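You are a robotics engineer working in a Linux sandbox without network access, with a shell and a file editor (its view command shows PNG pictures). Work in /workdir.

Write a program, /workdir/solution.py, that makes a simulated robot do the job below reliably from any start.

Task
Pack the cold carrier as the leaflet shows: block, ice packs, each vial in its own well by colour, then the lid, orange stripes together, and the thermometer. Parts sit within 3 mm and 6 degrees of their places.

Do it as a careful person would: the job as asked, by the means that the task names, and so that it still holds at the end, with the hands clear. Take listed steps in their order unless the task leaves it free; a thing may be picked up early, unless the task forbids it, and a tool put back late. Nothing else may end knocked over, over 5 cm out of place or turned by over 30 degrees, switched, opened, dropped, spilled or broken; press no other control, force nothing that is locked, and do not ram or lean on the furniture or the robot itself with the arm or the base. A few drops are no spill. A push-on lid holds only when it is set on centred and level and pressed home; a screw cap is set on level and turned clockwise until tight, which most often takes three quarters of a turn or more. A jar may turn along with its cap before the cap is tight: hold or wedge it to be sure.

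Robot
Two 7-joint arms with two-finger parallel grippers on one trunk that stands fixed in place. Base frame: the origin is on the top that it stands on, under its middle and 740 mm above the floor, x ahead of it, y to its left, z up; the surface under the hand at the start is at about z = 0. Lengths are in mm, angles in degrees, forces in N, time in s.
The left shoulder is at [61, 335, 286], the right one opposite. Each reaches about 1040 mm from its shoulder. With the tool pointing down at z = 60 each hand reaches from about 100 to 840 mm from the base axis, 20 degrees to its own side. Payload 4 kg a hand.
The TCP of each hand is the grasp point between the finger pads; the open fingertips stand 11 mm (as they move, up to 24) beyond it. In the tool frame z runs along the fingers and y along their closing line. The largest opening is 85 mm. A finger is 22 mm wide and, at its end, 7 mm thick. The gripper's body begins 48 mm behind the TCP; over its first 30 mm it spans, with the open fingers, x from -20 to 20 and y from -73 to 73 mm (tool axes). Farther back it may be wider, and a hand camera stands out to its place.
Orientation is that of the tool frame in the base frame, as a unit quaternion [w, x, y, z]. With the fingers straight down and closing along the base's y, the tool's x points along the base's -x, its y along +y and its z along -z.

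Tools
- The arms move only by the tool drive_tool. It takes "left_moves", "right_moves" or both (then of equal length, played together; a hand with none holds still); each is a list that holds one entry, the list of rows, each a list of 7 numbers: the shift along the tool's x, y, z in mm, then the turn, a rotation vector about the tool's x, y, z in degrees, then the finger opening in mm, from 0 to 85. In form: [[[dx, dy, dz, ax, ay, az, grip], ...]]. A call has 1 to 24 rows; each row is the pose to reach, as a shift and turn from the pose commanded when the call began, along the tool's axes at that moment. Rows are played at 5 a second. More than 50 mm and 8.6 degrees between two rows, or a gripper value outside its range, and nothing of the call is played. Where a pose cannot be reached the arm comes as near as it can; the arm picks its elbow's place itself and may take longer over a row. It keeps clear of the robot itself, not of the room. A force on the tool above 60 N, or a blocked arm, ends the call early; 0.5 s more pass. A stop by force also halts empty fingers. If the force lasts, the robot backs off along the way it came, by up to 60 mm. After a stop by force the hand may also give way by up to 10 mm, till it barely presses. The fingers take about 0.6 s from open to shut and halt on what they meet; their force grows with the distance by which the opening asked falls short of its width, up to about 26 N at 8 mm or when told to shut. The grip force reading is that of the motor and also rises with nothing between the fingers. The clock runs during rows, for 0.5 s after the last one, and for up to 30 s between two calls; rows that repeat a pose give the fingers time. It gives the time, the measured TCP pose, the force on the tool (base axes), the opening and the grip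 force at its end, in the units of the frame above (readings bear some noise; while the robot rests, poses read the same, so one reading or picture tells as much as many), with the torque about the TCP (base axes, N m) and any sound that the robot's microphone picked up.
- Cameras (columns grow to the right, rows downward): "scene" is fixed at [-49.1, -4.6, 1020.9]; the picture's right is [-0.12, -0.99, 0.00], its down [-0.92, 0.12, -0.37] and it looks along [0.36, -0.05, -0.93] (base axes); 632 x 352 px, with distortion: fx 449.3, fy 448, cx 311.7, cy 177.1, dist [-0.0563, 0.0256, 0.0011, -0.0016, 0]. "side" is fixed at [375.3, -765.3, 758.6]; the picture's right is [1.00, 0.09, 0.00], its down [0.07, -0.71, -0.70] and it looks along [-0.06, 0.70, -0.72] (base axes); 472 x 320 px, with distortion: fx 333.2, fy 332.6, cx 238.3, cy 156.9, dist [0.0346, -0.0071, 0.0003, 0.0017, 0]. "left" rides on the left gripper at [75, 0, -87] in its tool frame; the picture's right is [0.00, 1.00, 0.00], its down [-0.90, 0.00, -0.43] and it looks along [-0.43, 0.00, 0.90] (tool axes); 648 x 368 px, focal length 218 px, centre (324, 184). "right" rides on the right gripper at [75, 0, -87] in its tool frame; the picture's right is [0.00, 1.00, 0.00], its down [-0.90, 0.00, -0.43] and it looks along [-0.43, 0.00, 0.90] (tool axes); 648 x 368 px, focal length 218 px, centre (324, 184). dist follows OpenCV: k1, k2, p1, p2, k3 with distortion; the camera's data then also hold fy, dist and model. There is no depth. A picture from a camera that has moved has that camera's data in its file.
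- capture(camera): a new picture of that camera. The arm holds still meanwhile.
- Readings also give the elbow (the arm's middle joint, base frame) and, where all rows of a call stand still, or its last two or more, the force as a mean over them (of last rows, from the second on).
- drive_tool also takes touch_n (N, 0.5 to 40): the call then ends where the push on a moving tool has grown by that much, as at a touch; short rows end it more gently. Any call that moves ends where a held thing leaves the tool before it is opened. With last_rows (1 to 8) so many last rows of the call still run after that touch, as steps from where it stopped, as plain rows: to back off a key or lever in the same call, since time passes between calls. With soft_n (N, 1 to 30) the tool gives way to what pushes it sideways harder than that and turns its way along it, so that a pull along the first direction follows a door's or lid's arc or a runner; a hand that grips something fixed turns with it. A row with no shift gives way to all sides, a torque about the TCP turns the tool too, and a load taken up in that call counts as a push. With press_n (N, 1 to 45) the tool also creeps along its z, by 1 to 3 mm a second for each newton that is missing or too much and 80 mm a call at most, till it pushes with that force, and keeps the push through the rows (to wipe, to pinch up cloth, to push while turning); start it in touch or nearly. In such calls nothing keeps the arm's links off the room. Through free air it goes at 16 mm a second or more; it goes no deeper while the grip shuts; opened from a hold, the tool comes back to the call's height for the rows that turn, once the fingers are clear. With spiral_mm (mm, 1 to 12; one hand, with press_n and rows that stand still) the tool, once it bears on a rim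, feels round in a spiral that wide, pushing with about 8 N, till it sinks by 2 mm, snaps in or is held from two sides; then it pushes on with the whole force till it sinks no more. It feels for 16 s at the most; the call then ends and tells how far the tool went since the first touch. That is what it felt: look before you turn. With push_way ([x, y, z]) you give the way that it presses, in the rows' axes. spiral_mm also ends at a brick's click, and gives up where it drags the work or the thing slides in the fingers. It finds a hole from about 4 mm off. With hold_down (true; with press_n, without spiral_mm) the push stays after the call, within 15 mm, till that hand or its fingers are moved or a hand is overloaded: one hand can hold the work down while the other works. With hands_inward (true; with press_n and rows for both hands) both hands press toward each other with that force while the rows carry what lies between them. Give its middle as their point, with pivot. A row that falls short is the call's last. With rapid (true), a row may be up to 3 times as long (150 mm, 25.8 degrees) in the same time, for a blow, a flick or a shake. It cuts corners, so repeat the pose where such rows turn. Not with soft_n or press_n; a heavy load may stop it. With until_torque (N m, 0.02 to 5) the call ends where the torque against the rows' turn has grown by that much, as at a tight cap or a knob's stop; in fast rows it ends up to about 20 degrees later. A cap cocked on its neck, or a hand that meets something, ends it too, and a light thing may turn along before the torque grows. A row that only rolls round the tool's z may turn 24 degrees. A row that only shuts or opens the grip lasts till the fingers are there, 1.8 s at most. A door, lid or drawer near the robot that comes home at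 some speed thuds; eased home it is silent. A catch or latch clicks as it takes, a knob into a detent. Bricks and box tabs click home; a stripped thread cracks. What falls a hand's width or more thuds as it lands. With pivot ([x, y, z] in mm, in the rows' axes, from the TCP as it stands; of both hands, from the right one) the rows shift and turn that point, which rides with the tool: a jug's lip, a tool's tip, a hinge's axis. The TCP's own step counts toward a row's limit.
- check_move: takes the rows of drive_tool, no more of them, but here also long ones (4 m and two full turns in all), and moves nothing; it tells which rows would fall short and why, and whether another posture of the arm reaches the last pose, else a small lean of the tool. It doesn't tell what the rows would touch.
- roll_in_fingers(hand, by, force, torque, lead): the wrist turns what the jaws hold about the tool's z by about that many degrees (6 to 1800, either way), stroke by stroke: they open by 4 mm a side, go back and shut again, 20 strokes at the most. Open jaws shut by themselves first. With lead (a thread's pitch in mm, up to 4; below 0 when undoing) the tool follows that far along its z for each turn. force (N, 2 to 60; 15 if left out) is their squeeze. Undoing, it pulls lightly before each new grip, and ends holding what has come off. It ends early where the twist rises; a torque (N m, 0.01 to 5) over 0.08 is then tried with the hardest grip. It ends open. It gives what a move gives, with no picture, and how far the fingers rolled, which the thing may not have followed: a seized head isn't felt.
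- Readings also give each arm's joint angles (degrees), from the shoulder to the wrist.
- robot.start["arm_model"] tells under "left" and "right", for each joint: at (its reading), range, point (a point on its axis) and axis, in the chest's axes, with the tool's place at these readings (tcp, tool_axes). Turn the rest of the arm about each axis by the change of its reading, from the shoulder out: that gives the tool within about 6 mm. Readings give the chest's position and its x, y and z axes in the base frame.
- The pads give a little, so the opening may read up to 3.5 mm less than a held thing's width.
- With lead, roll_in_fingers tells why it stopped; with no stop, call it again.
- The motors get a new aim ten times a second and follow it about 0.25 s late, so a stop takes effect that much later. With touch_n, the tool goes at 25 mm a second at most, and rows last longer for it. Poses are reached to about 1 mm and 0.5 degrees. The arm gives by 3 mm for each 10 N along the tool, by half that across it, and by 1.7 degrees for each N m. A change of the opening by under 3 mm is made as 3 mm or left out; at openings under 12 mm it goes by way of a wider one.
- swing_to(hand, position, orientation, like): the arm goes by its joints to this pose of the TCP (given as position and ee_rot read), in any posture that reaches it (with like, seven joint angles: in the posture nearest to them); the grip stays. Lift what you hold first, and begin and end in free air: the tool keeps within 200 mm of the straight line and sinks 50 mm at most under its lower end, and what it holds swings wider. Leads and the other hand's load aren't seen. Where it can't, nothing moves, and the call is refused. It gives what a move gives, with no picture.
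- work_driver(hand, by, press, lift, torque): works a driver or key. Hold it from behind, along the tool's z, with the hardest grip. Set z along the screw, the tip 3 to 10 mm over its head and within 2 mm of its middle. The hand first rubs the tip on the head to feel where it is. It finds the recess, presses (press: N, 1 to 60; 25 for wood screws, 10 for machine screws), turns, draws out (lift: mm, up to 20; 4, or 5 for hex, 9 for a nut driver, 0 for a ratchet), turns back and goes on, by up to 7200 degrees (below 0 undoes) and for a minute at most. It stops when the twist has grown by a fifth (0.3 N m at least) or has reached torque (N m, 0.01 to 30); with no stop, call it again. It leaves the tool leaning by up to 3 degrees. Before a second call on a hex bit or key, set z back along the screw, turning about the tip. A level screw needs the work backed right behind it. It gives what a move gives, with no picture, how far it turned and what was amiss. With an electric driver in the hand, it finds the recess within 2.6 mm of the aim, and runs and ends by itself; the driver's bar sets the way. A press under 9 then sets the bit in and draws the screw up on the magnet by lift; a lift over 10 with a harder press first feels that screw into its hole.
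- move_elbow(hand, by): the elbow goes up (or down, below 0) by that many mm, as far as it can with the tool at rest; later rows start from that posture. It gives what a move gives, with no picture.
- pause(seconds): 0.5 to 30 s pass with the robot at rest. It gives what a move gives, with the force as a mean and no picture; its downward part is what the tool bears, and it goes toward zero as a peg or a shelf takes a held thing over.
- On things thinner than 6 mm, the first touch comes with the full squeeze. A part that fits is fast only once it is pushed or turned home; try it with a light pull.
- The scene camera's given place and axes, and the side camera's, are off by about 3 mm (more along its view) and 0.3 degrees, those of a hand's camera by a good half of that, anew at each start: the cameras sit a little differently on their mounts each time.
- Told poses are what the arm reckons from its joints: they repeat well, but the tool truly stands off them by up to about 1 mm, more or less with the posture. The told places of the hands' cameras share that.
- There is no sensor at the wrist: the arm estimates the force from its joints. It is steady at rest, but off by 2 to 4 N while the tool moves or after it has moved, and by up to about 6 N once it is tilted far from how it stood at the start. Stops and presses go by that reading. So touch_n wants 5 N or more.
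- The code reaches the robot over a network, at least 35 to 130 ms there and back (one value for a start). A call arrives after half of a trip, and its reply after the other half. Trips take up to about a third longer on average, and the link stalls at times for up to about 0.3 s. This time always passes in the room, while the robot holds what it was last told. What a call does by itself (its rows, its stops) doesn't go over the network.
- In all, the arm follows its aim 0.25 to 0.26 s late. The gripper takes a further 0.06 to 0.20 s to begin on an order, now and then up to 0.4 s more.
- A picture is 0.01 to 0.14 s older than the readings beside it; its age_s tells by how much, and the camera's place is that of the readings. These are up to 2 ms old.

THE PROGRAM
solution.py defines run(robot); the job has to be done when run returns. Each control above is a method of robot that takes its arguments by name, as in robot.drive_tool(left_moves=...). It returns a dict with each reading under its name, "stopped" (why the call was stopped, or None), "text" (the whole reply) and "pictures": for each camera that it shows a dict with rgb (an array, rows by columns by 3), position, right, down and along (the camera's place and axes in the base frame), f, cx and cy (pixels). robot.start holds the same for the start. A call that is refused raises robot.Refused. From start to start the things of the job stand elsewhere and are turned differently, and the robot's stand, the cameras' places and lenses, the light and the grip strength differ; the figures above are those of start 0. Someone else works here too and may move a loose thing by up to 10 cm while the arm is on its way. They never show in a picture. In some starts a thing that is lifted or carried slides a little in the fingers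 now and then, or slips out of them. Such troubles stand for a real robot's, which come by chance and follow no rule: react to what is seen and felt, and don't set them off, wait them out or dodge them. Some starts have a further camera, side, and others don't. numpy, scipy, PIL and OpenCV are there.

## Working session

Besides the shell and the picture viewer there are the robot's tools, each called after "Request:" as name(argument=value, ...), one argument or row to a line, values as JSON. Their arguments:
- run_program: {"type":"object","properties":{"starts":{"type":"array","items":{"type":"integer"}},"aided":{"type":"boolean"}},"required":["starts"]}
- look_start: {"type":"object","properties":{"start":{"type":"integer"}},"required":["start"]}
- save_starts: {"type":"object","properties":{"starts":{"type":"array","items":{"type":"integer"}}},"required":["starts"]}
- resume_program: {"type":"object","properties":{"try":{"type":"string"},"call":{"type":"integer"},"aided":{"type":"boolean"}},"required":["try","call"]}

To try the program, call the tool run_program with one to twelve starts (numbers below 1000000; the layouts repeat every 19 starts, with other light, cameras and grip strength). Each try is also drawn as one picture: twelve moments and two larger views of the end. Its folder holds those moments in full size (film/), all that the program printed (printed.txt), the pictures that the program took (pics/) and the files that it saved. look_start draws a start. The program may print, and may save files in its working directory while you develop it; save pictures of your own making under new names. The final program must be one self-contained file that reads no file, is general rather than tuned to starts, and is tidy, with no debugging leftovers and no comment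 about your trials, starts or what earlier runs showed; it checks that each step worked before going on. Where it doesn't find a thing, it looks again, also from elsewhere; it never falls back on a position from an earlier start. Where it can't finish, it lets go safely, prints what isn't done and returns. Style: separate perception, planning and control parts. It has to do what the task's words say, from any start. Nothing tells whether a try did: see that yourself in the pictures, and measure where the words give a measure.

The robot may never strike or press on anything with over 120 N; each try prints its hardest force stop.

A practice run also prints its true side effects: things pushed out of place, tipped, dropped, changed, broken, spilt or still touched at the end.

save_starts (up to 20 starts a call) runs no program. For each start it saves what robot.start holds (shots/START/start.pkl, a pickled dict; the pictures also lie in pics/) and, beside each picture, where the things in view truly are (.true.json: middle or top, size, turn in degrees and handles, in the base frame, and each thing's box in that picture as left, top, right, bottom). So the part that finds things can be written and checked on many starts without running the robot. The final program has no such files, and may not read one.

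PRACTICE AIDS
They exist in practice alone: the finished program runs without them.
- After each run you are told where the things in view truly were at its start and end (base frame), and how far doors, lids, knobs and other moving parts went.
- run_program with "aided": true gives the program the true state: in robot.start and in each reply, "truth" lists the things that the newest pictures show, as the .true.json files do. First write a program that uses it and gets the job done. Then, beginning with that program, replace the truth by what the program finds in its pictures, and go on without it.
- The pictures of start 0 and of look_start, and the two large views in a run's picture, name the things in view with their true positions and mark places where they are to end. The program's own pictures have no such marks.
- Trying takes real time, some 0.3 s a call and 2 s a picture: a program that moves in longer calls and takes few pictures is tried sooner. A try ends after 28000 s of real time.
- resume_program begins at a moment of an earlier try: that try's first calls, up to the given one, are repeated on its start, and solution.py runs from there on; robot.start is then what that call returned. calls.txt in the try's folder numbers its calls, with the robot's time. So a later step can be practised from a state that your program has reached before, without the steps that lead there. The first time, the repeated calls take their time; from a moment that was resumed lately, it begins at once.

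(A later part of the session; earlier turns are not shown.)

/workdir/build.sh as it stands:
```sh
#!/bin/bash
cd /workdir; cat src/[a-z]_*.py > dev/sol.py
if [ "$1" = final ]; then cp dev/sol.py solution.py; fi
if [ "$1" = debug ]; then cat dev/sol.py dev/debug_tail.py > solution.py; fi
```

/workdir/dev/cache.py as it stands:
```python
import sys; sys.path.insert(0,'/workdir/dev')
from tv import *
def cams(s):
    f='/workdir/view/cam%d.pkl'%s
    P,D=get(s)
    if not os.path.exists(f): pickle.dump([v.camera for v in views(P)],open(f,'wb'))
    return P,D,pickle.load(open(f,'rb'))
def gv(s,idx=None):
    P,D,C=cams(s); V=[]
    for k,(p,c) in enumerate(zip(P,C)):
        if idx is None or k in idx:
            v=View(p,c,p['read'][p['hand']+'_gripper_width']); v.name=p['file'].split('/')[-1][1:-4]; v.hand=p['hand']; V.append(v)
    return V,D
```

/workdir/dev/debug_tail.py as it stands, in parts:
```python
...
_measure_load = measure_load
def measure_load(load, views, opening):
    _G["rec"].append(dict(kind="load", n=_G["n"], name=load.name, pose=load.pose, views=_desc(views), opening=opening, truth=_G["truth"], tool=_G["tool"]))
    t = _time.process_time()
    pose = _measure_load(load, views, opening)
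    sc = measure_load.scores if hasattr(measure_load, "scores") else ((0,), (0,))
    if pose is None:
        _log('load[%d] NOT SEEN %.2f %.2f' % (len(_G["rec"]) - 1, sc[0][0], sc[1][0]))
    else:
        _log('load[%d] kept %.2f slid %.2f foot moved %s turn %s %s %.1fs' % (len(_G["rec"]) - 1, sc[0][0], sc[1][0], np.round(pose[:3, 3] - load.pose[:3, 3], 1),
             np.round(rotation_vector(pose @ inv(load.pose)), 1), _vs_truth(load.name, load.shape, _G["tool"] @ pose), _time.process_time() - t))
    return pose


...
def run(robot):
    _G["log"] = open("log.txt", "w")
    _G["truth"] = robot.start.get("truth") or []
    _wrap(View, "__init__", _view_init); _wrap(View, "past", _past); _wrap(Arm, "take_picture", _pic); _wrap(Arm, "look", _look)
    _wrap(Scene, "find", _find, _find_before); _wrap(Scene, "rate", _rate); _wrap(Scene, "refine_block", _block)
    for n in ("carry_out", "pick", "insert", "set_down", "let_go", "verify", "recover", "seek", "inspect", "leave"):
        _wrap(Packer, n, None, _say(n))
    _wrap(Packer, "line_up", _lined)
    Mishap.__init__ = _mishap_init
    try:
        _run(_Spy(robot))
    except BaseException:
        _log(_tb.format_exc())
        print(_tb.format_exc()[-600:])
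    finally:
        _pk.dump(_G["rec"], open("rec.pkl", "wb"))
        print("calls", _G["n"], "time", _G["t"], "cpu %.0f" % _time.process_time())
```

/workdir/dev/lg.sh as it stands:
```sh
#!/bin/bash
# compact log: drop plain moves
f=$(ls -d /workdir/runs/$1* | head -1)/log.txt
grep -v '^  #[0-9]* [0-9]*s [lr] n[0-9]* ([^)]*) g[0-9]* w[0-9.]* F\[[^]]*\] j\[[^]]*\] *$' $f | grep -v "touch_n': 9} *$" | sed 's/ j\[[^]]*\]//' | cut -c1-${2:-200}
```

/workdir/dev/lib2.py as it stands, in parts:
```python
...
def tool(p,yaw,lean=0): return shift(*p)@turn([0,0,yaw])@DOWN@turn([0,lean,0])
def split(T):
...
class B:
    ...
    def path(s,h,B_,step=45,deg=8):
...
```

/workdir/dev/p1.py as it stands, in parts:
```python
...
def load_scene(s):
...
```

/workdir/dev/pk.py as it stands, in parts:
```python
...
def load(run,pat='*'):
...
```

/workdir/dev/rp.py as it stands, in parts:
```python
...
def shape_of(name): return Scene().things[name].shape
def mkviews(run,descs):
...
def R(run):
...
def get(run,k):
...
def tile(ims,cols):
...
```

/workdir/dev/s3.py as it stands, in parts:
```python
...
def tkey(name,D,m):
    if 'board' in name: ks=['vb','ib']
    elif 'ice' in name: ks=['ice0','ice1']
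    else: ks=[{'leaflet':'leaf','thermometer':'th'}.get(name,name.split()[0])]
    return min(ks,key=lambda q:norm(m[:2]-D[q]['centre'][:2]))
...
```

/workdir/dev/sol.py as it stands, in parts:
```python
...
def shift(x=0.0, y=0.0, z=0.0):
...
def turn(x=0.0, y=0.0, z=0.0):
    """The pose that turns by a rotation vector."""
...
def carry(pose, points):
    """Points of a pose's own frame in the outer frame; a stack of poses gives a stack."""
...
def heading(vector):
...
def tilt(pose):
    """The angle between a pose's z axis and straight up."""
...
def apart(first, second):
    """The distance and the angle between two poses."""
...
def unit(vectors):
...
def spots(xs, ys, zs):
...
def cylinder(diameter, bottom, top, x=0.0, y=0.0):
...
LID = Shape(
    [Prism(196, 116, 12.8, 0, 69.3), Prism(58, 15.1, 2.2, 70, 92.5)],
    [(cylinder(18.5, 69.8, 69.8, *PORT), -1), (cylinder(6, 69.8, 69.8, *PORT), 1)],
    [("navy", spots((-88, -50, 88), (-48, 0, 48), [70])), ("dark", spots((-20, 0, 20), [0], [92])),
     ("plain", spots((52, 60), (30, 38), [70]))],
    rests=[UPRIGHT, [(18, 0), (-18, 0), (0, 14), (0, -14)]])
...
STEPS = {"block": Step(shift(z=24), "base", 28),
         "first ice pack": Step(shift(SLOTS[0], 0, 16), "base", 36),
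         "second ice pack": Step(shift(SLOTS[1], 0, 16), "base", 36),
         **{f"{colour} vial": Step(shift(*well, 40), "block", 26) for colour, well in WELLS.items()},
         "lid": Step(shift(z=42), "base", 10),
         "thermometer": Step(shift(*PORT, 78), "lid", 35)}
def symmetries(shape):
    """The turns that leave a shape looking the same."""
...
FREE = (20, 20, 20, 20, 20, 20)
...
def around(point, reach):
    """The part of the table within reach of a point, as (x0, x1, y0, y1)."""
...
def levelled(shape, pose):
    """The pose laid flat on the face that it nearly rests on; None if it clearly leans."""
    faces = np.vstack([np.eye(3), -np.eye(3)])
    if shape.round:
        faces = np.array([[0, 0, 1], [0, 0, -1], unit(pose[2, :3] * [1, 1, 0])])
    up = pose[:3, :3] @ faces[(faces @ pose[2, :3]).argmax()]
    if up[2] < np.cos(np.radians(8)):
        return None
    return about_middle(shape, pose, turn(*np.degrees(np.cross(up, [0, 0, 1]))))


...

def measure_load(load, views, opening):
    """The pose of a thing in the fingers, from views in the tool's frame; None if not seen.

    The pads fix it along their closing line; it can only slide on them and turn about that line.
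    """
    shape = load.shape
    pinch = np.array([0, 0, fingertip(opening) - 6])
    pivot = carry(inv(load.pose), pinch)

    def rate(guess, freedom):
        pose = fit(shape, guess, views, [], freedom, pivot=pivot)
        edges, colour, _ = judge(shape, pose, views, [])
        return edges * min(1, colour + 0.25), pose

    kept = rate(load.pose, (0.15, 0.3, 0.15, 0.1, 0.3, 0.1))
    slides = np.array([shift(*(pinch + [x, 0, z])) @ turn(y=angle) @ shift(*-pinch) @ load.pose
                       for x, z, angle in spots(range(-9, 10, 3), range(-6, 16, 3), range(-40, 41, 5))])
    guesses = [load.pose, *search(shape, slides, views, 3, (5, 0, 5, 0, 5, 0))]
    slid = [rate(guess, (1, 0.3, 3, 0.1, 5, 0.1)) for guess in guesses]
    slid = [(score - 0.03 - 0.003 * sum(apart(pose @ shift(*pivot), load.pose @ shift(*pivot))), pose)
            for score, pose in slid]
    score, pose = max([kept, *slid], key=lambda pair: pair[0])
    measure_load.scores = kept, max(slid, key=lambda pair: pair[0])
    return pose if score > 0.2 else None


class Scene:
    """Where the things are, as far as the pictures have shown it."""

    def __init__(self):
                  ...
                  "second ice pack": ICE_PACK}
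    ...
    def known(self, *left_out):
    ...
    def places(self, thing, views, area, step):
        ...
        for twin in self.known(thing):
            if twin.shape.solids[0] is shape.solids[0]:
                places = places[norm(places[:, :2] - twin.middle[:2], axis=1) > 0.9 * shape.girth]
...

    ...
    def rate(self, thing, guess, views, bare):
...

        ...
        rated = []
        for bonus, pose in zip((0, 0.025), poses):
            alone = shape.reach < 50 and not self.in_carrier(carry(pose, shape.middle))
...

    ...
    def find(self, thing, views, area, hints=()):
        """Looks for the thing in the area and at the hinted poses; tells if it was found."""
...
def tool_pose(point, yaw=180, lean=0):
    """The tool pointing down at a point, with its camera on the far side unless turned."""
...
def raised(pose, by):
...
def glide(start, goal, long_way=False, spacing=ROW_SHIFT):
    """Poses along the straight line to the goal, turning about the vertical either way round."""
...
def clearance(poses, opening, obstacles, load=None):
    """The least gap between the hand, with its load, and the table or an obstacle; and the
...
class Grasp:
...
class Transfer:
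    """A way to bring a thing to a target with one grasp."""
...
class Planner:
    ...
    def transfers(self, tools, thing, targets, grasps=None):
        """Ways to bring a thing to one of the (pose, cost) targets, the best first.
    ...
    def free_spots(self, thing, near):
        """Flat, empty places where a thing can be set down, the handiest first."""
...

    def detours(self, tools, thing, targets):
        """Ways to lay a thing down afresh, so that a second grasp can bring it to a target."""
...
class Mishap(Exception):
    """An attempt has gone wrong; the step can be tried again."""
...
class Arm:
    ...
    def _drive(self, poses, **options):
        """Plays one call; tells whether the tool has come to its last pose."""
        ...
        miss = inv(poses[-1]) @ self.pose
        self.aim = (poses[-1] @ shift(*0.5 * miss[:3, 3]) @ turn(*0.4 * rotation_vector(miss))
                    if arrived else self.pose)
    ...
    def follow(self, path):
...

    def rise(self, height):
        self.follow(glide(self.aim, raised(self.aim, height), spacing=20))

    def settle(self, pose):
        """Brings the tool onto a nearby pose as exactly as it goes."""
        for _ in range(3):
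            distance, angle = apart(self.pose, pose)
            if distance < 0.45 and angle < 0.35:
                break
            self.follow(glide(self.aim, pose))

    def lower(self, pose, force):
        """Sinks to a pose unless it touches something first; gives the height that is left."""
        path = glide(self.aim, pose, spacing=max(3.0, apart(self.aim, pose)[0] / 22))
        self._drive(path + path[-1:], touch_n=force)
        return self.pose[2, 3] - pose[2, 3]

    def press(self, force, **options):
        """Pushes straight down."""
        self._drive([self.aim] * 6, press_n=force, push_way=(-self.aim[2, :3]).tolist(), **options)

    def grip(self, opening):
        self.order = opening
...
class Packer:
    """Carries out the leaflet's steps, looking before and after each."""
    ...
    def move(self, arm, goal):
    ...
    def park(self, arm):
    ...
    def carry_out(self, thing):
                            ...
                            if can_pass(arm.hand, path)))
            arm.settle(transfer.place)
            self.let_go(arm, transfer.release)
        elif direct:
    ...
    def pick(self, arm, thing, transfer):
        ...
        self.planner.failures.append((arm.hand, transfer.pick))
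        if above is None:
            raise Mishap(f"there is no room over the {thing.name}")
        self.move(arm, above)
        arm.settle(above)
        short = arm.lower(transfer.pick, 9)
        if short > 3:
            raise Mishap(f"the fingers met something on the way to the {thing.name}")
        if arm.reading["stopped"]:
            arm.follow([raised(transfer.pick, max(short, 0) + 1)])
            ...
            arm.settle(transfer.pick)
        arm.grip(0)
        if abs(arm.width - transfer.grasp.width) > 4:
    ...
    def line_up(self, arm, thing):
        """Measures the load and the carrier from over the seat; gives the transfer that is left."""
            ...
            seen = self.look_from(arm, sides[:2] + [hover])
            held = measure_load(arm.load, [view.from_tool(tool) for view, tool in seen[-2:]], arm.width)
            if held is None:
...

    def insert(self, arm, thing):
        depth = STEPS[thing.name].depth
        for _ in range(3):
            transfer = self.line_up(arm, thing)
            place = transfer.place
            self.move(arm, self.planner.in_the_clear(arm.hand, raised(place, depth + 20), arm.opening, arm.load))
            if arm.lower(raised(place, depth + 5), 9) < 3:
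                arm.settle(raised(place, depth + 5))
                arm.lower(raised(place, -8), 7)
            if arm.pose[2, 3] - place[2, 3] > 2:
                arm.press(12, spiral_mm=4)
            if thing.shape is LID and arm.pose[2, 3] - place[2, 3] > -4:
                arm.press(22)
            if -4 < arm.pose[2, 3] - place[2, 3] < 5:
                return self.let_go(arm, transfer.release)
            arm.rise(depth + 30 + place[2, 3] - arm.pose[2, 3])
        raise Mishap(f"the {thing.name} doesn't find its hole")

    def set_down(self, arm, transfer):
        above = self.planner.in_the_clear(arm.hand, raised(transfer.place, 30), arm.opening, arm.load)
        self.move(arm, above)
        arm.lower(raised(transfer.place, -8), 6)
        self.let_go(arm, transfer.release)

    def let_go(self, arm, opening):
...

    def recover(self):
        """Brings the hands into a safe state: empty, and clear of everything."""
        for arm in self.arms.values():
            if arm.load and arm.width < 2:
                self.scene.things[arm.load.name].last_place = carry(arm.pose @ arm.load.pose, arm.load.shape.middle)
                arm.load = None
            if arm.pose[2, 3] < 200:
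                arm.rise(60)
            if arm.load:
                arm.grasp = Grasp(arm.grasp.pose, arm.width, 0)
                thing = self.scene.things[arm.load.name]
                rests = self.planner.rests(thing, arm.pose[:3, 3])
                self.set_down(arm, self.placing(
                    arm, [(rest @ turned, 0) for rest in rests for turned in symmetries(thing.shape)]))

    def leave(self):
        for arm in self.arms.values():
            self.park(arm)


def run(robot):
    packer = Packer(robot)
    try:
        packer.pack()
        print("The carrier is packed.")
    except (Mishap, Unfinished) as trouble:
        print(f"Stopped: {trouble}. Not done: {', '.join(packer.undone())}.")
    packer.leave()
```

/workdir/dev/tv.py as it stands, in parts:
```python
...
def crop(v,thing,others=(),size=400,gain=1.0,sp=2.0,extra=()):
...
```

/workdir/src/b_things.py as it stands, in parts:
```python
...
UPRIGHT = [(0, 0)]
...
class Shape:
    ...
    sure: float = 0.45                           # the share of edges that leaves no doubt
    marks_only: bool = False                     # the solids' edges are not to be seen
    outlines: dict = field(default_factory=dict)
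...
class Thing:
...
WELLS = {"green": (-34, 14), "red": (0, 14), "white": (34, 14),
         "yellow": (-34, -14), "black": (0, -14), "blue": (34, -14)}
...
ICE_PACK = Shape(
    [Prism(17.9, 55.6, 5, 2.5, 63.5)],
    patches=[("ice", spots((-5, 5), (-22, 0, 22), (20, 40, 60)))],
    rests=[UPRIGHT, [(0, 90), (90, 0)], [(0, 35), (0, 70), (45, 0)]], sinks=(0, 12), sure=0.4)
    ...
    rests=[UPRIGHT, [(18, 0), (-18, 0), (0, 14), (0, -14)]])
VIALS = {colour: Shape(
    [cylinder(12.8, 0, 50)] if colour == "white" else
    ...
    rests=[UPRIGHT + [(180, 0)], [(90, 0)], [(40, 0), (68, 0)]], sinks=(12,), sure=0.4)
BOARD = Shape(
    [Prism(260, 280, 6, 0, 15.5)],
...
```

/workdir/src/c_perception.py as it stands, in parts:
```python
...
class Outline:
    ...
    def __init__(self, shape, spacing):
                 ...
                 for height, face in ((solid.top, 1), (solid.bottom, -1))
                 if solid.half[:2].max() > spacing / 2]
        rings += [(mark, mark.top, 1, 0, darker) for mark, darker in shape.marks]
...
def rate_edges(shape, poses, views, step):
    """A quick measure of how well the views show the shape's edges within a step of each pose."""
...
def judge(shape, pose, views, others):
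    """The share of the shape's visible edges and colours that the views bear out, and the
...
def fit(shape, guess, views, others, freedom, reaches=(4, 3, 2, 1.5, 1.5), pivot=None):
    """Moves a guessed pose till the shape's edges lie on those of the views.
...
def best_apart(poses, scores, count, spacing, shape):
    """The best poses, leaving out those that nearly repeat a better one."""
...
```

```bash
cd /workdir/dev && cat > dm3.py <<'EOF'
from s3 import *
from p1 import load_scene
import rp
data=[]
for s in range(59,78):
    V,D=gv(s,[20,21]); S=load_scene(s); th=S.things['thermometer']; t=D['th']
    if t['tilt'] in(0,180): pose=shift(*t['centre'])@turn(x=t['tilt'])@shift(z=-24)
    else:
        S.find(th,V,around(th.middle,40),[th.pose]); pose=th.pose
    data.append((V,S.known(th),pose,FREE,t))
r,V,_=rp.get('012',65)
M={'A':Shape([cylinder(31.6,35.5,47.7),cylinder(4.2,0,35.5)]),
'B':Shape([cylinder(29.8,35,48.5),cylinder(3,3,35)]),
'B2':Shape([cylinder(30,35.7,48.2),cylinder(3.4,2.5,35.7)]),
'B3':Shape([cylinder(30,35,48),cylinder(3.4,2.5,35)]),
'C':Shape([cylinder(31.6,46,47.5),cylinder(30,35.3,46),cylinder(3.4,2.5,35.3)],[(cylinder(29.3,48.3,48.3),0)]),
'D':Shape([cylinder(30,35.3,47),cylinder(3.4,2.5,35.3)],[(cylinder(29.3,48.3,48.3),0)]),
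}
for n,sh in M.items():
    out=[]
    for V2,O,pose,fr,t in data:
        q=fit(sh,pose,V2,O,fr); top=carry(q,np.array([0,0,42.])); tt=carry(pose,np.array([0,0,42.]))
        out.append((judge(sh,q,V2,O)[0],tilt(q)-t['tilt'],norm((top-tt)[:2]),(top-tt)[2]))
    out=np.array(out); print(n,'score',(out[:,0]*100).astype(int)); print('  tilt',out[:,1].round(0).astype(int)); print('  dz',out[:,3].round(1),'dxy %.1f'%out[:,2].mean())
    L=Thing('t',sh,r['pose']); p=measure_load(L,V,r['opening']); 
    for s,p in measure_load.scores: T=r['tool']@p; print('  load %.2f'%s,carry(T,np.array([0,0,24.])).round(1),tilt(T).round(1))
print([t for t in r['truth'] if 'thermo' in t['name']])
EOF
python3 dm3.py
```

```text
A score [48 46 62 61 58 56 61 49 38 37 50 54 63 59 51 61 48 59 60]
  tilt [-2 -1  5  8  6  7  7 -1 -1 -1 -1  3 10  6 -1  6 -3  7  8]
  dz [-1.8 -0.8 -3.4 -3.5 -0.3 -3.  -0.7 -3.   0.2  0.1 -0.  -4.9 -1.3 -0.4
 -2.1 -1.6 -2.4 -1.2 -0.8] dxy 0.8
  load 0.28 [463.4 -27.4 161.7] 0.6
  load 0.40 [463.6 -34.4 167.1] 34.3
B score [54 50 66 67 64 64 67 56 38 46 54 58 67 65 57 66 51 63 66]
  tilt [-3 -3  0  5  1  5  4 -3  0 -1  1  2  8  1 -3  0 -3  5  5]
  dz [ 0.2  0.4 -1.5 -1.3 -1.1 -0.3 -1.3 -0.1 -2.2  0.1  1.7 -2.8 -1.  -1.1
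  0.  -2.   2.4 -1.7 -1.4] dxy 0.7
  load 0.28 [463.6 -27.1 161.4] 0.4
  load 0.39 [463.5 -24.3 166.6] 3.0
B2 score [54 51 64 65 62 62 66 56 36 44 51 56 66 64 58 64 51 62 65]
  tilt [-2 -4  1  5  1  5  3 -4 -1 -2  1  1  8  2 -3  0 -2  5  5]
  dz [ 0.8  0.2 -1.6 -1.4 -1.3 -0.3 -1.4 -0.   0.9  1.1  2.1 -2.8 -0.3 -1.1
  0.4 -2.   3.3 -1.7 -1.5] dxy 0.7
  load 0.26 [463.5 -27.1 161.4] 0.4
  load 0.38 [463.6 -30.5 171. ] 34.4
B3 score [54 51 65 66 63 63 66 57 37 44 51 57 66 64 58 65 52 62 65]
  tilt [-2 -4  1  5  1  6  5 -3 -1 -1 -3  1  8  2 -3  0 -3  6  6]
  dz [-0.  -0.3 -1.3 -1.  -0.9  0.  -1.  -0.7 -2.1  2.3  0.9 -2.6 -0.4 -0.9
 -0.2 -1.7  2.2 -1.4 -1.2] dxy 0.7
  load 0.29 [463.5 -27.1 161.4] 0.5
  load 0.38 [463.5 -23.6 167.4] 2.2
C score [46 43 66 64 62 62 65 53 29 32 52 59 63 64 53 67 50 62 65]
  tilt [-3 -3  7 10  6 10  9 -4  2 -1  1  6 13  8 -5  7 -5  8 10]
  dz [ 0.2  0.2  0.1 -0.1 -0.3  0.6  0.2 -0.7  5.9 -1.   1.9 -1.3  0.7  0.5
 -0.  -0.4  2.7 -0.7 -0.1] dxy 0.7
  load 0.29 [463.7 -27.1 161.3] 0.2
  load 0.38 [463.5 -24.1 167.2] 3.6
D score [54 51 69 68 67 68 69 57 34 39 56 63 69 69 58 69 52 66 68]
  tilt [-2 -4  3  2  3  3  1 -4 -1 -1 -2  3  5  2 -3  4 -3  2  2]
  dz [ 0.4 -0.  -0.7 -0.9 -0.8  0.4 -0.8 -0.3  5.4  1.5  1.6 -1.9 -0.9 -0.4
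  0.  -1.4  2.6 -1.  -0.7] dxy 0.8
  load 0.22 [463.4 -27.5 161.8] 0.6
  load 0.36 [463.5 -31.1 172.3] 38.1
[{'name': 'dial thermometer', 'centre': [463.0, -28.0, 165.0], 'size': [32.0, 32.0, 48.0], 'yaw': -1.0, 'tilt': 5, 'foot_top_z': [139.0, 190.0]}]
```

```bash
cd /workdir && cat > solution.py <<'EOF'
def run(robot):
    def go(rows, **k):
        r = robot.drive_tool(right_moves=[rows], **k)
        t = r["text"]
        print(len(rows), k, r["time_s"], r["right_position"], r["right_ft_force"], r["right_gripper_width"], r["stopped"],
              {a: b for a, b in r.items() if not a.startswith(("left", "right_", "right j", "chest", "text", "pict", "time", "stopp", "truth"))})
        return r
    r = go([[0, 0, 40 * (k + 1), 0, 0, 0, 10] for k in range(6)])
    r = go([[0, 0, 3 * (k + 1), 0, 0, 0, 10] for k in range(20)], touch_n=7)
    for opts in (dict(press_n=22), dict(press_n=12, spiral_mm=2)):
        r = go([[0, 0, 0, 0, 0, 0, 10]] * 6, **opts)
        print(r["text"][-300:])
        r = robot.pause(seconds=1); print(r["right_position"], r["right_ft_force"])
        r = go([[0, 0, 0, 0, 0, 0, 10]])
        r = go([[0, 0, -16.7 * min(k + 1, 3), 0, 0, 0, 10] for k in range(4)])
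        r = go([[0, 0, 0, 0, 0, 0, 10]])
        r = go([[0, 0, 3 * (k + 1), 0, 0, 0, 10] for k in range(22)], touch_n=7)
    r = go([[0, 0, -16.7 * min(k + 1, 3), 0, 0, 0, 10] for k in range(4)])
EOF
```

```text
(no output)
```

Request:
run_program(
  starts=[0],
  aided=true,
)

```text
start 0: the program ran to its end; ended at 42 s after 15 calls; force stops 0; side effects: none; picture: runs/013_start0/film.png
truly, at the start (base frame, mm): cold carrier base middle [408.0, -63.0, 26.0], turned 1.0 degrees; cold block middle [458.0, -204.0, 37.0], turned 87.0 degrees; cold carrier lid middle [447.0, 208.0, 63.0], turned -90.0 degrees; frozen vial middle [362.0, -233.0, 29.0], turned -90.0 degrees; frozen vial middle [362.0, -308.0, 29.0], turned -90.0 degrees; frozen vial middle [337.0, -446.0, 25.0], turned 2.0 degrees; frozen vial middle [297.0, -233.0, 29.0], turned -90.0 degrees; frozen vial middle [240.0, -323.0, 25.0], turned 106.0 degrees; frozen vial middle [251.0, -446.0, 25.0], turned -2.0 degrees; ice pack middle [307.0, 258.0, 37.0], turned -90.0 degrees; ice pack middle [307.0, 158.0, 37.0], turned -90.0 degrees; dial thermometer middle [462.0, -383.0, 28.0], turned -90.0 degrees; vial board middle [387.0, -308.0, 19.0], turned -90.0 degrees; ice pack board middle [387.0, 208.0, 8.0], turned -90.0 degrees; cold carrier leaflet middle [644.0, -50.0, 133.0], turned -90.0 degrees; teal t-shirt middle [404.0, 480.0, 49.0], its own corners (two of the hem, then the upper outer ends) [[413.0, 387.0, 10.0], [385.0, 490.0, 7.0], [534.0, 399.0, 17.0], [344.0, 412.0, 6.0]], the middle of its top edge [436.0, 589.0, 10.0], 12% lying open
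truly, at the end (base frame, mm): cold carrier base middle [408.0, -63.0, 26.0], turned 1.0 degrees; cold block middle [458.0, -204.0, 37.0], turned 87.0 degrees; cold carrier lid middle [447.0, 208.0, 63.0], turned -90.0 degrees; frozen vial middle [362.0, -233.0, 29.0], turned -90.0 degrees; frozen vial middle [362.0, -308.0, 29.0], turned -90.0 degrees; frozen vial middle [337.0, -446.0, 25.0], turned 2.0 degrees; frozen vial middle [297.0, -233.0, 29.0], turned -90.0 degrees; frozen vial middle [240.0, -323.0, 25.0], turned 106.0 degrees; frozen vial middle [251.0, -446.0, 25.0], turned -2.0 degrees; ice pack middle [307.0, 258.0, 37.0], turned -90.0 degrees; ice pack middle [307.0, 158.0, 37.0], turned -90.0 degrees; dial thermometer middle [462.0, -383.0, 28.0], turned -90.0 degrees; vial board middle [387.0, -308.0, 19.0], turned -90.0 degrees; ice pack board middle [387.0, 208.0, 8.0], turned -90.0 degrees; cold carrier leaflet middle [644.0, -50.0, 133.0], turned -90.0 degrees; teal t-shirt middle [404.0, 480.0, 49.0], its own corners (two of the hem, then the upper outer ends) [[413.0, 387.0, 10.0], [385.0, 490.0, 7.0], [534.0, 399.0, 17.0], [344.0, 412.0, 6.0]], the middle of its top edge [436.0, 589.0, 10.0], 12% lying open
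6 {} 1.9 [445.8, -310.0, 71.2] [0.0, -2.2, 3.5] 9.7 None {}
20 {'touch_n': 7} 5.0 [446.7, -310.4, 40.4] [-2.0, -2.4, 2.9] 9.7 stopped in row 13 (right hand): the force on the tool changed by as much as was asked; the commanded pose now lies on the row's line, as far along as the tool got {}
6 {'press_n': 22} 6.8 [446.7, -310.2, 40.3] [-6.2, -3.4, 21.7] 9.7 None {}
ght_grasp_force: 1.0
right_joint angles: [-36.4, 55.8, -63.3, 116.0, 65.2, 54.8, 116.6]
right_elbow: [331.8, -541.1, 527.1]
right joints allow a turn about the tool's z of: [360.0, -60.0]
chest position: [-0.2, 0.2, 285.9]
chest axes: [[1.0, 0.0, 0.0003], [0.0, 1.0, -0.0002], [-0.0003, 0.0002, 1.0]]
[446.7, -310.2, 40.3] [-6.2, -3.3, 21.5]
1 {} 9.2 [446.7, -310.2, 40.3] [-6.2, -3.3, 21.4] 9.7 None {}
4 {} 10.5 [446.3, -310.0, 82.0] [0.9, -1.1, 0.5] 9.7 None {}
1 {} 11.3 [446.2, -310.0, 81.7] [0.9, -1.1, 0.5] 9.7 None {}
22 {'touch_n': 7} 15.1 [446.3, -310.4, 40.3] [1.0, -1.5, 2.5] 9.7 stopped in row 16 (right hand): the force on the tool changed by as much as was asked; the commanded pose now lies on the row's line, as far along as the tool got {}
6 {'press_n': 12, 'spiral_mm': 2} 32.3 [445.4, -310.3, 40.1] [1.9, -4.7, 10.3] 10.1 None {'the right tool went since the first touch': [-0.8, -0.1, 0.0]}
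 116.4, 63.8, 52.2, 116.4]
right_elbow: [329.2, -531.9, 539.0]
right joints allow a turn about the tool's z of: [360.0, -70.0]
the right tool went since the first touch: [-0.8, -0.1, 0.0]
chest position: [-0.1, 0.2, 285.9]
chest axes: [[1.0, 0.0, 0.0001], [0.0, 1.0, -0.0001], [-0.0001, 0.0001, 1.0]]
[445.4, -310.2, 40.1] [1.9, -4.4, 10.3]
1 {} 34.7 [445.4, -310.2, 40.1] [1.9, -4.5, 10.3] 10.1 None {}
4 {} 36.0 [442.6, -307.9, 86.9] [0.5, -1.7, 1.3] 9.7 None {}
1 {} 36.8 [442.6, -307.8, 86.7] [0.5, -1.7, 1.3] 9.7 None {}
22 {'touch_n': 7} 40.9 [442.9, -307.7, 40.3] [0.5, -1.2, 2.5] 9.7 stopped in row 17 (right hand): the force on the tool changed by as much as was asked; the commanded pose now lies on the row's line, as far along as the tool got {}
4 {} 42.3 [442.6, -307.4, 90.3] [0.7, -1.5, -0.4] 9.7 None {}
```

```bash
cd /workdir && export OMP_NUM_THREADS=1 OPENBLAS_NUM_THREADS=1
cat > dev/ed.py <<'EOF'
def sub(p,a,b,n=1):
    p='/workdir/'+p; s=open(p).read(); assert s.count(a)>=1,(p,a); assert n==0 or s.count(a)==1,(p,a,s.count(a)); open(p,'w').write(s.replace(a,b))
def between(p,a,b,new):
    p='/workdir/'+p; s=open(p).read(); i=s.index(a); j=s.index(b,i+1) if b else len(s); open(p,'w').write(s[:i]+new+s[j:])
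A,B,C,D,E,F,G=['src/'+n+'.py' for n in('a_geometry','b_things','c_perception','d_scene','e_planning','f_control','g_job')]
EOF
cd dev && python3 - <<'EOF'
from ed import *
sub(B,'''    marks_only: bool = False ''','''    seams: tuple = ()                            # heights at which solids meet without an edge
    marks_only: bool = False ''')
between(B,'VIALS = {','BOARD = Shape(','''VIAL = [cylinder(13, 39, 50), cylinder(12.4, 12, 37), cylinder(12, 1.5, 12)]
VIALS = {colour: Shape(
    VIAL, seams=(12, 37, 39) if colour == "white" else (),
    patches=[("plain", spots([0], [0], (43, 49))) if colour == "white" else
             (colour, spots([0], [0], (16, 24, 31, 43, 49)))],
    rests=[UPRIGHT, [(90, 0)], [(180, 0), (60, 0), (120, 0)]], sinks=(0, 12), sure=0.4)
    for colour in WELLS}
THERMOMETER = Shape(
    [cylinder(30, 35.3, 48.2), cylinder(3.4, 2, 35.3)],
    rests=[UPRIGHT + [(180, 0)], [(90, 0)], [(40, 0), (68, 0)]], sinks=(12,), sure=0.4)
''')
sub(C,"if solid.half[:2].max() > spacing / 2]","if solid.half[:2].max() > spacing / 2 and height not in shape.seams]")
sub(D,"np.radians(8)","np.radians(14)")
sub(D,"zip((0, 0.025), poses)","zip((0, 0.08 if shape is THERMOMETER else 0.03), poses)")
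sub(D,"if twin.shape.solids[0] is shape.solids[0]:","if twin.shape is shape:")
between(D,'    def rate(guess, freedom):','class Scene:','''    def oddness(x, z, angle):
        return 0.01 * np.abs(x) + 0.004 * np.maximum(z, -3 * z) + 0.004 * np.abs(angle)

    def rate(guess, freedom):
        pose = fit(shape, guess, views, [], freedom, (2.5, 2, 1.5, 1.5), pivot)
        edges, colour, _ = judge(shape, pose, views, [])
        x, _, z = carry(pose, pivot) - pinch
        return edges * min(1, colour + 0.25) - oddness(x, z, apart(pose, load.pose)[1]), pose

    moves = spots(np.arange(-6, 6.1, 1.5), np.arange(-4.5, 15.1, 1.5), np.arange(-40, 41, 2.5))
    slides = np.tile(np.eye(4), (len(moves), 1, 1))
    slides[:, :3, :3] = Rotation.from_rotvec(moves[:, 2:] * [0, 1, 0], degrees=True).as_matrix()
    slides[:, :3, 3] = pinch + moves[:, [0, 0, 1]] * [1, 0, 1]
    slides = slides @ shift(*-pinch) @ load.pose
    scores = rate_edges(shape, slides, views, 1.5) - 0.5 * oddness(*moves.T)
    guesses = [load.pose, *best_apart(slides, scores, 10, 2.5, shape)[0]]
    rated = [rate(guess, (0.3, 0.3, 1, 0.1, 1, 0.1)) for guess in guesses]
    score, pose = max(rated, key=lambda pair: pair[0])
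    measure_load.scores = rated[0], max(rated[1:], key=lambda pair: pair[0])
    return pose if score > 0.15 else None


''')
EOF
cat > lds.py <<'EOF'
from rp import *
for run in sys.argv[1:]:
  for d in sorted(glob.glob('/workdir/runs/%s*'%run)):
    run_,rec=R(os.path.basename(d))
    for k,r in enumerate(rec):
        if r['kind']!='load': continue
        V=mkviews(run_,r['views']); T=Thing(r['name'],shape_of(r['name']),r['pose']); t=time.time(); p=measure_load(T,V,r['opening']); (s0,p0),(s1,p1)=measure_load.scores
        if p is None: print(run_,k,r['name'],'NONE %.2f %.2f'%(s0,s1)); continue
        h={'block':42,'lid':94,'thermometer':48}.get(r['name'],50 if 'vial' in r['name'] else 66); W=r['tool']@p; m=carry(W,np.array([0,0,h/2])); m0=carry(r['tool']@r['pose'],np.array([0,0,h/2]))
        tr=min([t for t in r['truth'] if 'centre' in t],key=lambda t:norm(m-t['centre'])) if r['truth'] else dict(centre=m,tilt=-1)
        print(run_,k,r['name'],'%.2f %.2f'%(s0,s1),'moved',(p[:3,3]-r['pose'][:3,3]).round(1),'%.1f'%apart(p,r['pose'])[1],'err',(m-tr['centre']).round(1),'prior err',(m0-tr['centre']).round(1),'tilt %.1f'%tilt(W),tr['tilt'],'%.1fs'%(time.time()-t))
EOF
../build.sh; python3 lds.py 011 012
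```

```text
011_start0 16 block 0.20 0.68 moved [0.  0.1 6.2] 0.3 err [ 0.9 -0.3  0.4] prior err [ 0.8 -0.2  6.6] tilt 0.4 0 0.1s
011_start0 21 first ice pack 0.60 0.60 moved [ 0.2  0.1 -0.8] 0.2 err [-0.5 -0.4  0.6] prior err [-0.4 -0.1 -0.3] tilt 0.3 1 0.1s
011_start0 26 second ice pack 0.65 0.65 moved [ 0.6 -0.1 -0.3] 0.1 err [-1.  -0.8  0.9] prior err [-1.1 -0.3  0.6] tilt 0.2 1 0.1s
011_start0 38 green vial 0.49 0.49 moved [-0.3 -0.1  0.3] 0.3 err [ 0.3 -0.3  0.3] prior err [ 0.5 -0.3  0.6] tilt 0.3 0 0.2s
012_start0 16 block 0.64 0.64 moved [ 0.2 -0.3 -0.6] 0.2 err [0.6 0.7 0.1] prior err [ 0.3  0.4 -0.5] tilt 0.1 0 0.1s
012_start0 21 first ice pack 0.63 0.63 moved [ 0.5  0.1 -0.2] 0.1 err [-0.8 -0.4  0.4] prior err [-0.7  0.   0.2] tilt 0.0 0 0.1s
012_start0 26 second ice pack 0.49 0.50 moved [1.7 0.1 1.4] 0.0 err [-1.4 -1.8  2.1] prior err [-1.3 -0.4  3.8] tilt 0.2 0 0.1s
012_start0 31 green vial 0.49 0.49 moved [0.1 0.  0.6] 0.1 err [ 0.1 -0.2  1.2] prior err [ 0.  -0.2  1.8] tilt 0.4 0 0.2s
012_start0 36 red vial 0.60 0.59 moved [-0.4 -0.3 -0.5] 0.5 err [ 0.1  0.1 -0.1] prior err [ 0.4  0.  -0.6] tilt 0.5 1 0.2s
012_start0 41 white vial 0.47 0.47 moved [-0.   0.2 -0.3] 0.0 err [-0.  -0.7  0.5] prior err [-0.2 -0.6  0.2] tilt 0.6 1 0.1s
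012_start0 47 yellow vial 0.49 0.49 moved [-0.2  0.1  0.4] 0.3 err [0.1 0.  0. ] prior err [0.1 0.2 0.4] tilt 0.2 0 0.2s
012_start0 52 black vial 0.59 0.58 moved [-0.2  0.  -0.2] 0.2 err [-0.3 -0.3  1.1] prior err [-0.2 -0.2  0.9] tilt 0.6 0 0.2s
012_start0 57 blue vial 0.48 0.48 moved [-0.2 -0.  -0.1] 0.2 err [-0.6 -0.2  0.5] prior err [-0.5 -0.2  0.4] tilt 0.4 0 0.2s
012_start0 62 lid 0.69 0.69 moved [ 0.2 -0.1 -0. ] 0.1 err [-1.  -0.3  0.2] prior err [-1.2 -0.4  0.2] tilt 0.3 0 0.2s
012_start0 65 thermometer 0.28 0.33 moved [-9.7 -0.2  0.1] 12.5 err [ 0.3 -3.7 -2.4] prior err [ 0.5  0.6 -3.4] tilt 12.1 5 0.1s
```

```bash
cd /workdir/dev && export OMP_NUM_THREADS=1 OPENBLAS_NUM_THREADS=1 && python3 - <<'EOF'
from ed import *
sub(D,'''def measure_load(load, views, opening):
    """The pose of a thing in the fingers, from views in the tool's frame; None if not seen.

    The pads fix it along their closing line; it can only slide on them and turn about that line.
    """''','''def measure_load(load, views, opening, down):
    """The pose of a thing in the fingers, from views in the tool's frame; None if not seen.

    The pads fix it along their closing line. It can only turn about that line and slide on them,
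    most likely in the direction down.
    """''')
between(D,'    def oddness(x, z, angle):','class Scene:','''    down = unit(down * [1, 0, 1])
    across = np.cross([0, 1, 0], down)

    def oddness(aside, sunk, angle):
        return 0.02 * np.abs(aside) + np.maximum(0.002 * sunk, -0.012 * sunk) + 0.004 * np.abs(angle)

    def rate(guess):
        pose = fit(shape, guess, views, [], 0.1 + np.append(np.abs(down), [0, 0.7, 0]) + [0, 0.2, 0, 0, 0, 0],
                   (2.5, 2, 1.5, 1.5), pivot)
        edges, colour, _ = judge(shape, pose, views, [])
        slid = carry(pose, pivot) - pinch
        return edges * min(1, colour + 0.25) - oddness(slid @ across, slid @ down, apart(pose, load.pose)[1]), pose

    moves = spots(np.arange(-6, 6.1, 1.5), np.arange(-4.5, 15.1, 1.5), np.arange(-40, 41, 2.5))
    slides = np.tile(np.eye(4), (len(moves), 1, 1))
    slides[:, :3, :3] = Rotation.from_rotvec(moves[:, 2:] * [0, 1, 0], degrees=True).as_matrix()
    slides[:, :3, 3] = pinch + moves[:, :2] @ [across, down]
    slides = slides @ shift(*-pinch) @ load.pose
    scores = rate_edges(shape, slides, views, 1.5) - 0.7 * oddness(*moves.T)
    rated = [rate(guess) for guess in (load.pose, *best_apart(slides, scores, 10, 2, shape)[0])]
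    score, pose = max(rated, key=lambda pair: pair[0])
    measure_load.scores = rated[0], max(rated[1:], key=lambda pair: pair[0])
    return pose if score > 0.12 else None


''')
sub(G,"for view, tool in seen[-2:]], arm.width)","for view, tool in seen[-2:]], arm.width,\n                                -arm.aim[2, :3])")
sub('dev/debug_tail.py','def measure_load(load, views, opening):','def measure_load(load, views, opening, down):')
sub('dev/debug_tail.py','_measure_load(load, views, opening)','_measure_load(load, views, opening, down)')
for f in('lds','ld','rp'): sub('dev/%s.py'%f,"r['opening'])","r['opening'],-r['tool'][2,:3])",0)
# control
between(F,'    def rise(self, height):','    def grip(self','''    def rise(self, height):
        self._drive(glide(self.aim, raised(self.aim, height), spacing=20) + [raised(self.aim, height)])

    def lower(self, pose, force, stops=()):
        """Sinks to a pose unless it touches something first; tells whether it did.

        At the heights given as stops it halts, which lets it take out its error.
        """
        for height in (*stops, 0):
            goal = raised(pose, height)
            if height == 0 or goal[2, 3] < self.aim[2, 3] - 3:
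                path = glide(self.aim, goal, spacing=max(3.0, apart(self.aim, goal)[0] / 22))
                self._drive(path + path[-1:], touch_n=force)
                if self.reading["stopped"]:
                    return True
        return False

    def press(self, force, **options):
        """Pushes straight down; the push stays till the tool is moved."""
        self._drive([self.aim] * 6, press_n=force, push_way=(-self.aim[2, :3]).tolist(), **options)

''')
sub(F,"shift(*0.5 * miss[:3, 3])","shift(*0.65 * miss[:3, 3])")
between(G,'        self.move(arm, above)\n        arm.settle(above)','        arm.grip(0)','''        self.move(arm, above)
        if arm.lower(transfer.pick, 9, stops=(12,)):
            if arm.pose[2, 3] > transfer.pick[2, 3] + 3:
                raise Mishap(f"the fingers met something on the way to the {thing.name}")
            arm.rise(1)
''')
sub(G,"            arm.settle(transfer.place)\n","            arm.follow([transfer.place])\n")
between(G,'    def insert(self','    def set_down','''    def insert(self, arm, thing):
        depth = STEPS[thing.name].depth
        for _ in range(3):
            transfer = self.line_up(arm, thing)
            if self.feel_in(arm, transfer.place, depth):
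                if thing.shape is LID:
                    arm.press(20)
                    arm.press(4)
                return self.let_go(arm, transfer.release)
            arm.rise(depth + 30 + transfer.place[2, 3] - arm.pose[2, 3])
        raise Mishap(f"the {thing.name} doesn't find its hole")

    def feel_in(self, arm, place, depth):
        """Lowers the load into its hole; tells whether it has come to bear deep in it."""
        if not arm.lower(raised(place, -10), 7, stops=(depth + 23, depth + 14)):
            return False
        for options in ({}, {"spiral_mm": 4}):
            if 2.5 < arm.pose[2, 3] - place[2, 3] < depth + 10:
                arm.press(12, **options)
                if not options and arm.pose[2, 3] - place[2, 3] < depth - 15:
                    break
        return arm.pose[2, 3] - place[2, 3] < max(4, depth - 13)

''')
between(G,'    def recover(self):','def run(robot)','''    def recover(self):
        """Brings the hands into a safe state: empty, and clear of everything."""
        for arm in self.arms.values():
            for _ in range(3):
                try:
                    self.clear_hand(arm)
                    break
                except Mishap as mishap:
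                    print(f"While putting things right, {mishap}.")

    def clear_hand(self, arm):
        if arm.load and arm.width < 2:
            thing = self.scene.things[arm.load.name]
            thing.last_place, arm.load = carry(arm.pose @ arm.load.pose, thing.shape.middle), None
        if arm.load:
            arm.grasp = Grasp(arm.grasp.pose, arm.width, 0)
        if arm.pose[2, 3] < 200:
            arm.rise(60)
        if arm.load:
            self.set_down(arm, self.planner.way_out(arm.hand, arm.aim, arm.load, arm.grasp.width))

    def leave(self):
        self.recover()
        for arm in self.arms.values():
            try:
                self.park(arm)
            except Mishap:
                arm.rise(100)


''')
sub(G,'''        self.move(arm, above)
        arm.lower(raised(transfer.place, -8), 6)
''','''        if above is None:
            self.planner.failures.append((arm.hand, transfer.place))
            raise Mishap(f"there is no room to set the {arm.load.name} down")
        self.move(arm, above)
        arm.lower(raised(transfer.place, -40), 6)
''')
sub(E,'''    def detours(self''','''    def way_out(self, hand, tool, load, width):
        """A way to set a load down at a free spot: flat if it can be, else as it hangs."""
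        thing, grasp = self.scene.things[load.name], Grasp(inv(load.pose), width, 0)
        rests = [(rest @ turned, 0) for rest in self.rests(thing, tool[:3, 3]) for turned in symmetries(thing.shape)]
        transfer = next(self.transfers({hand: tool}, thing, rests, [grasp]), None)
        if transfer is None:
            spot = self.free_spots(thing, tool[:3, 3])[0]
            place = tool_pose(spot, heading(tool[:, 0]) + 180)
            place = raised(place, -min(clearance([place], width, [], load)[1] - spot[2], 0))
            transfer = Transfer(0, hand, grasp, tool, width, place, min(width + 20, 85))
        return transfer

    def detours(self''')
sub('dev/debug_tail.py','''    Mishap.__init__ = _mishap_init
''','''    Mishap.__init__ = _mishap_init
    if _ONLY:
        _undone = Packer.undone
        Packer.undone = lambda self: [n for n in _undone(self) if n in _ONLY]
''')
sub('dev/debug_tail.py','_CLS = ','_ONLY = []\n_CLS = ')
EOF
cd .. && cat > build.sh <<'EOF'
#!/bin/bash
cd /workdir; cat src/[a-z]_*.py > dev/sol.py
if [ "$1" = final ]; then cp dev/sol.py solution.py; fi
if [ "$1" = debug ]; then cat dev/sol.py dev/debug_tail.py > solution.py; if [ -n "$2" ]; then sed -i "s/^_ONLY = .*/_ONLY = '$2'.split(',')/" solution.py; fi; fi
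EOF
./build.sh debug lid,thermometer; cd dev; python3 lds.py 011 012
```

```text
011_start0 16 block 0.25 0.70 moved [-0.2  0.   6.5] 0.4 err [ 0.7 -0.3  0.1] prior err [ 0.8 -0.2  6.6] tilt 0.5 0 0.2s
011_start0 21 first ice pack 0.58 0.58 moved [-0.6  0.1 -0.4] 0.6 err [-0.5  0.1  0.1] prior err [-0.4 -0.1 -0.3] tilt 0.6 1 0.1s
011_start0 26 second ice pack 0.64 0.64 moved [ 0.4 -0.   0.1] 0.3 err [-1.  -0.5  0.5] prior err [-1.1 -0.3  0.6] tilt 0.1 1 0.1s
011_start0 38 green vial 0.49 0.49 moved [-0.2 -0.1  0.3] 0.3 err [ 0.3 -0.2  0.4] prior err [ 0.5 -0.3  0.6] tilt 0.3 0 0.2s
012_start0 16 block 0.63 0.63 moved [-0.1 -0.4 -0.4] 0.1 err [ 0.3  0.8 -0.1] prior err [ 0.3  0.4 -0.5] tilt 0.1 0 0.2s
012_start0 21 first ice pack 0.59 0.60 moved [ 0.5  0.1 -0.1] 0.4 err [-0.8 -0.2  0.2] prior err [-0.7  0.   0.2] tilt 0.4 0 0.1s
012_start0 26 second ice pack 0.49 0.49 moved [2.7 0.1 0.9] 2.6 err [-1.4 -1.4  2.4] prior err [-1.3 -0.4  3.8] tilt 2.7 0 0.1s
012_start0 31 green vial 0.49 0.49 moved [0.1 0.  0.6] 0.1 err [ 0.1 -0.2  1.2] prior err [ 0.  -0.2  1.8] tilt 0.4 0 0.2s
012_start0 36 red vial 0.60 0.60 moved [-0.4 -0.3 -0.4] 0.3 err [ 0.1  0.1 -0.1] prior err [ 0.4  0.  -0.6] tilt 0.3 1 0.2s
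012_start0 41 white vial 0.47 0.47 moved [-0.   0.2 -0.3] 0.1 err [-0.1 -0.7  0.5] prior err [-0.2 -0.6  0.2] tilt 0.6 1 0.1s
012_start0 47 yellow vial 0.49 0.49 moved [-0.2  0.1  0.4] 0.2 err [0.1 0.  0. ] prior err [0.1 0.2 0.4] tilt 0.2 0 0.2s
012_start0 52 black vial 0.59 0.59 moved [-0.2  0.  -0.3] 0.2 err [-0.2 -0.3  1.2] prior err [-0.2 -0.2  0.9] tilt 0.6 0 0.2s
012_start0 57 blue vial 0.48 0.48 moved [-0.2 -0.  -0.2] 0.2 err [-0.5 -0.2  0.5] prior err [-0.5 -0.2  0.4] tilt 0.4 0 0.2s
012_start0 62 lid 0.69 0.69 moved [ 0.2 -0.1 -0. ] 0.1 err [-1.  -0.3  0.3] prior err [-1.2 -0.4  0.2] tilt 0.3 0 0.2s
012_start0 65 thermometer 0.28 0.32 moved [-9.7 -0.2  0.1] 12.6 err [ 0.3 -3.7 -2.4] prior err [ 0.5  0.6 -3.4] tilt 12.1 5 0.1s
```

```bash
cd /workdir/dev && cat > t2.py <<'EOF'
from rp import *
r,V,_=get('012',26); sh=ICE_PACK; down=-r['tool'][2,:3]; ims=[]
for d in (0,2,3.7,5):
    p=shift(*(down*d))@r['pose']; print(d,judge(sh,p,V,[]))
p=measure_load(Thing('',sh,r['pose']),V,r['opening'],down)
for q in (shift(*(down*3.7))@r['pose'],p): ims.append(crop(V[-1],Thing('',sh,q),[],600,gain=1.5,sp=1.0))
r,V,_=get('012',21); ims.append(crop(V[-1],Thing('',sh,r['pose']),[],600,gain=1.5,sp=1.0))
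r,V,_=get('012',65); p=measure_load(Thing('',THERMOMETER,r['pose']),V,r['opening'],-r['tool'][2,:3])
ims.append(crop(V[-1],Thing('',THERMOMETER,p),[],600,gain=1.5,sp=1.0))
cv2.imwrite('/workdir/view/rp.png',tile(ims,2))
EOF
python3 t2.py
```

```text
0 (np.float64(0.47507989749171864), np.float64(0.9608213636610243), np.float64(441.44212341308594))
2 (np.float64(0.48866524275777895), np.float64(0.9701379140218099), np.float64(429.72047424316406))
3.7 (np.float64(0.4676587188775789), np.float64(0.9660482936435275), np.float64(444.2692565917969))
5 (np.float64(0.41786206574646584), np.float64(0.9712442821926541), np.float64(455.3043212890625))
```

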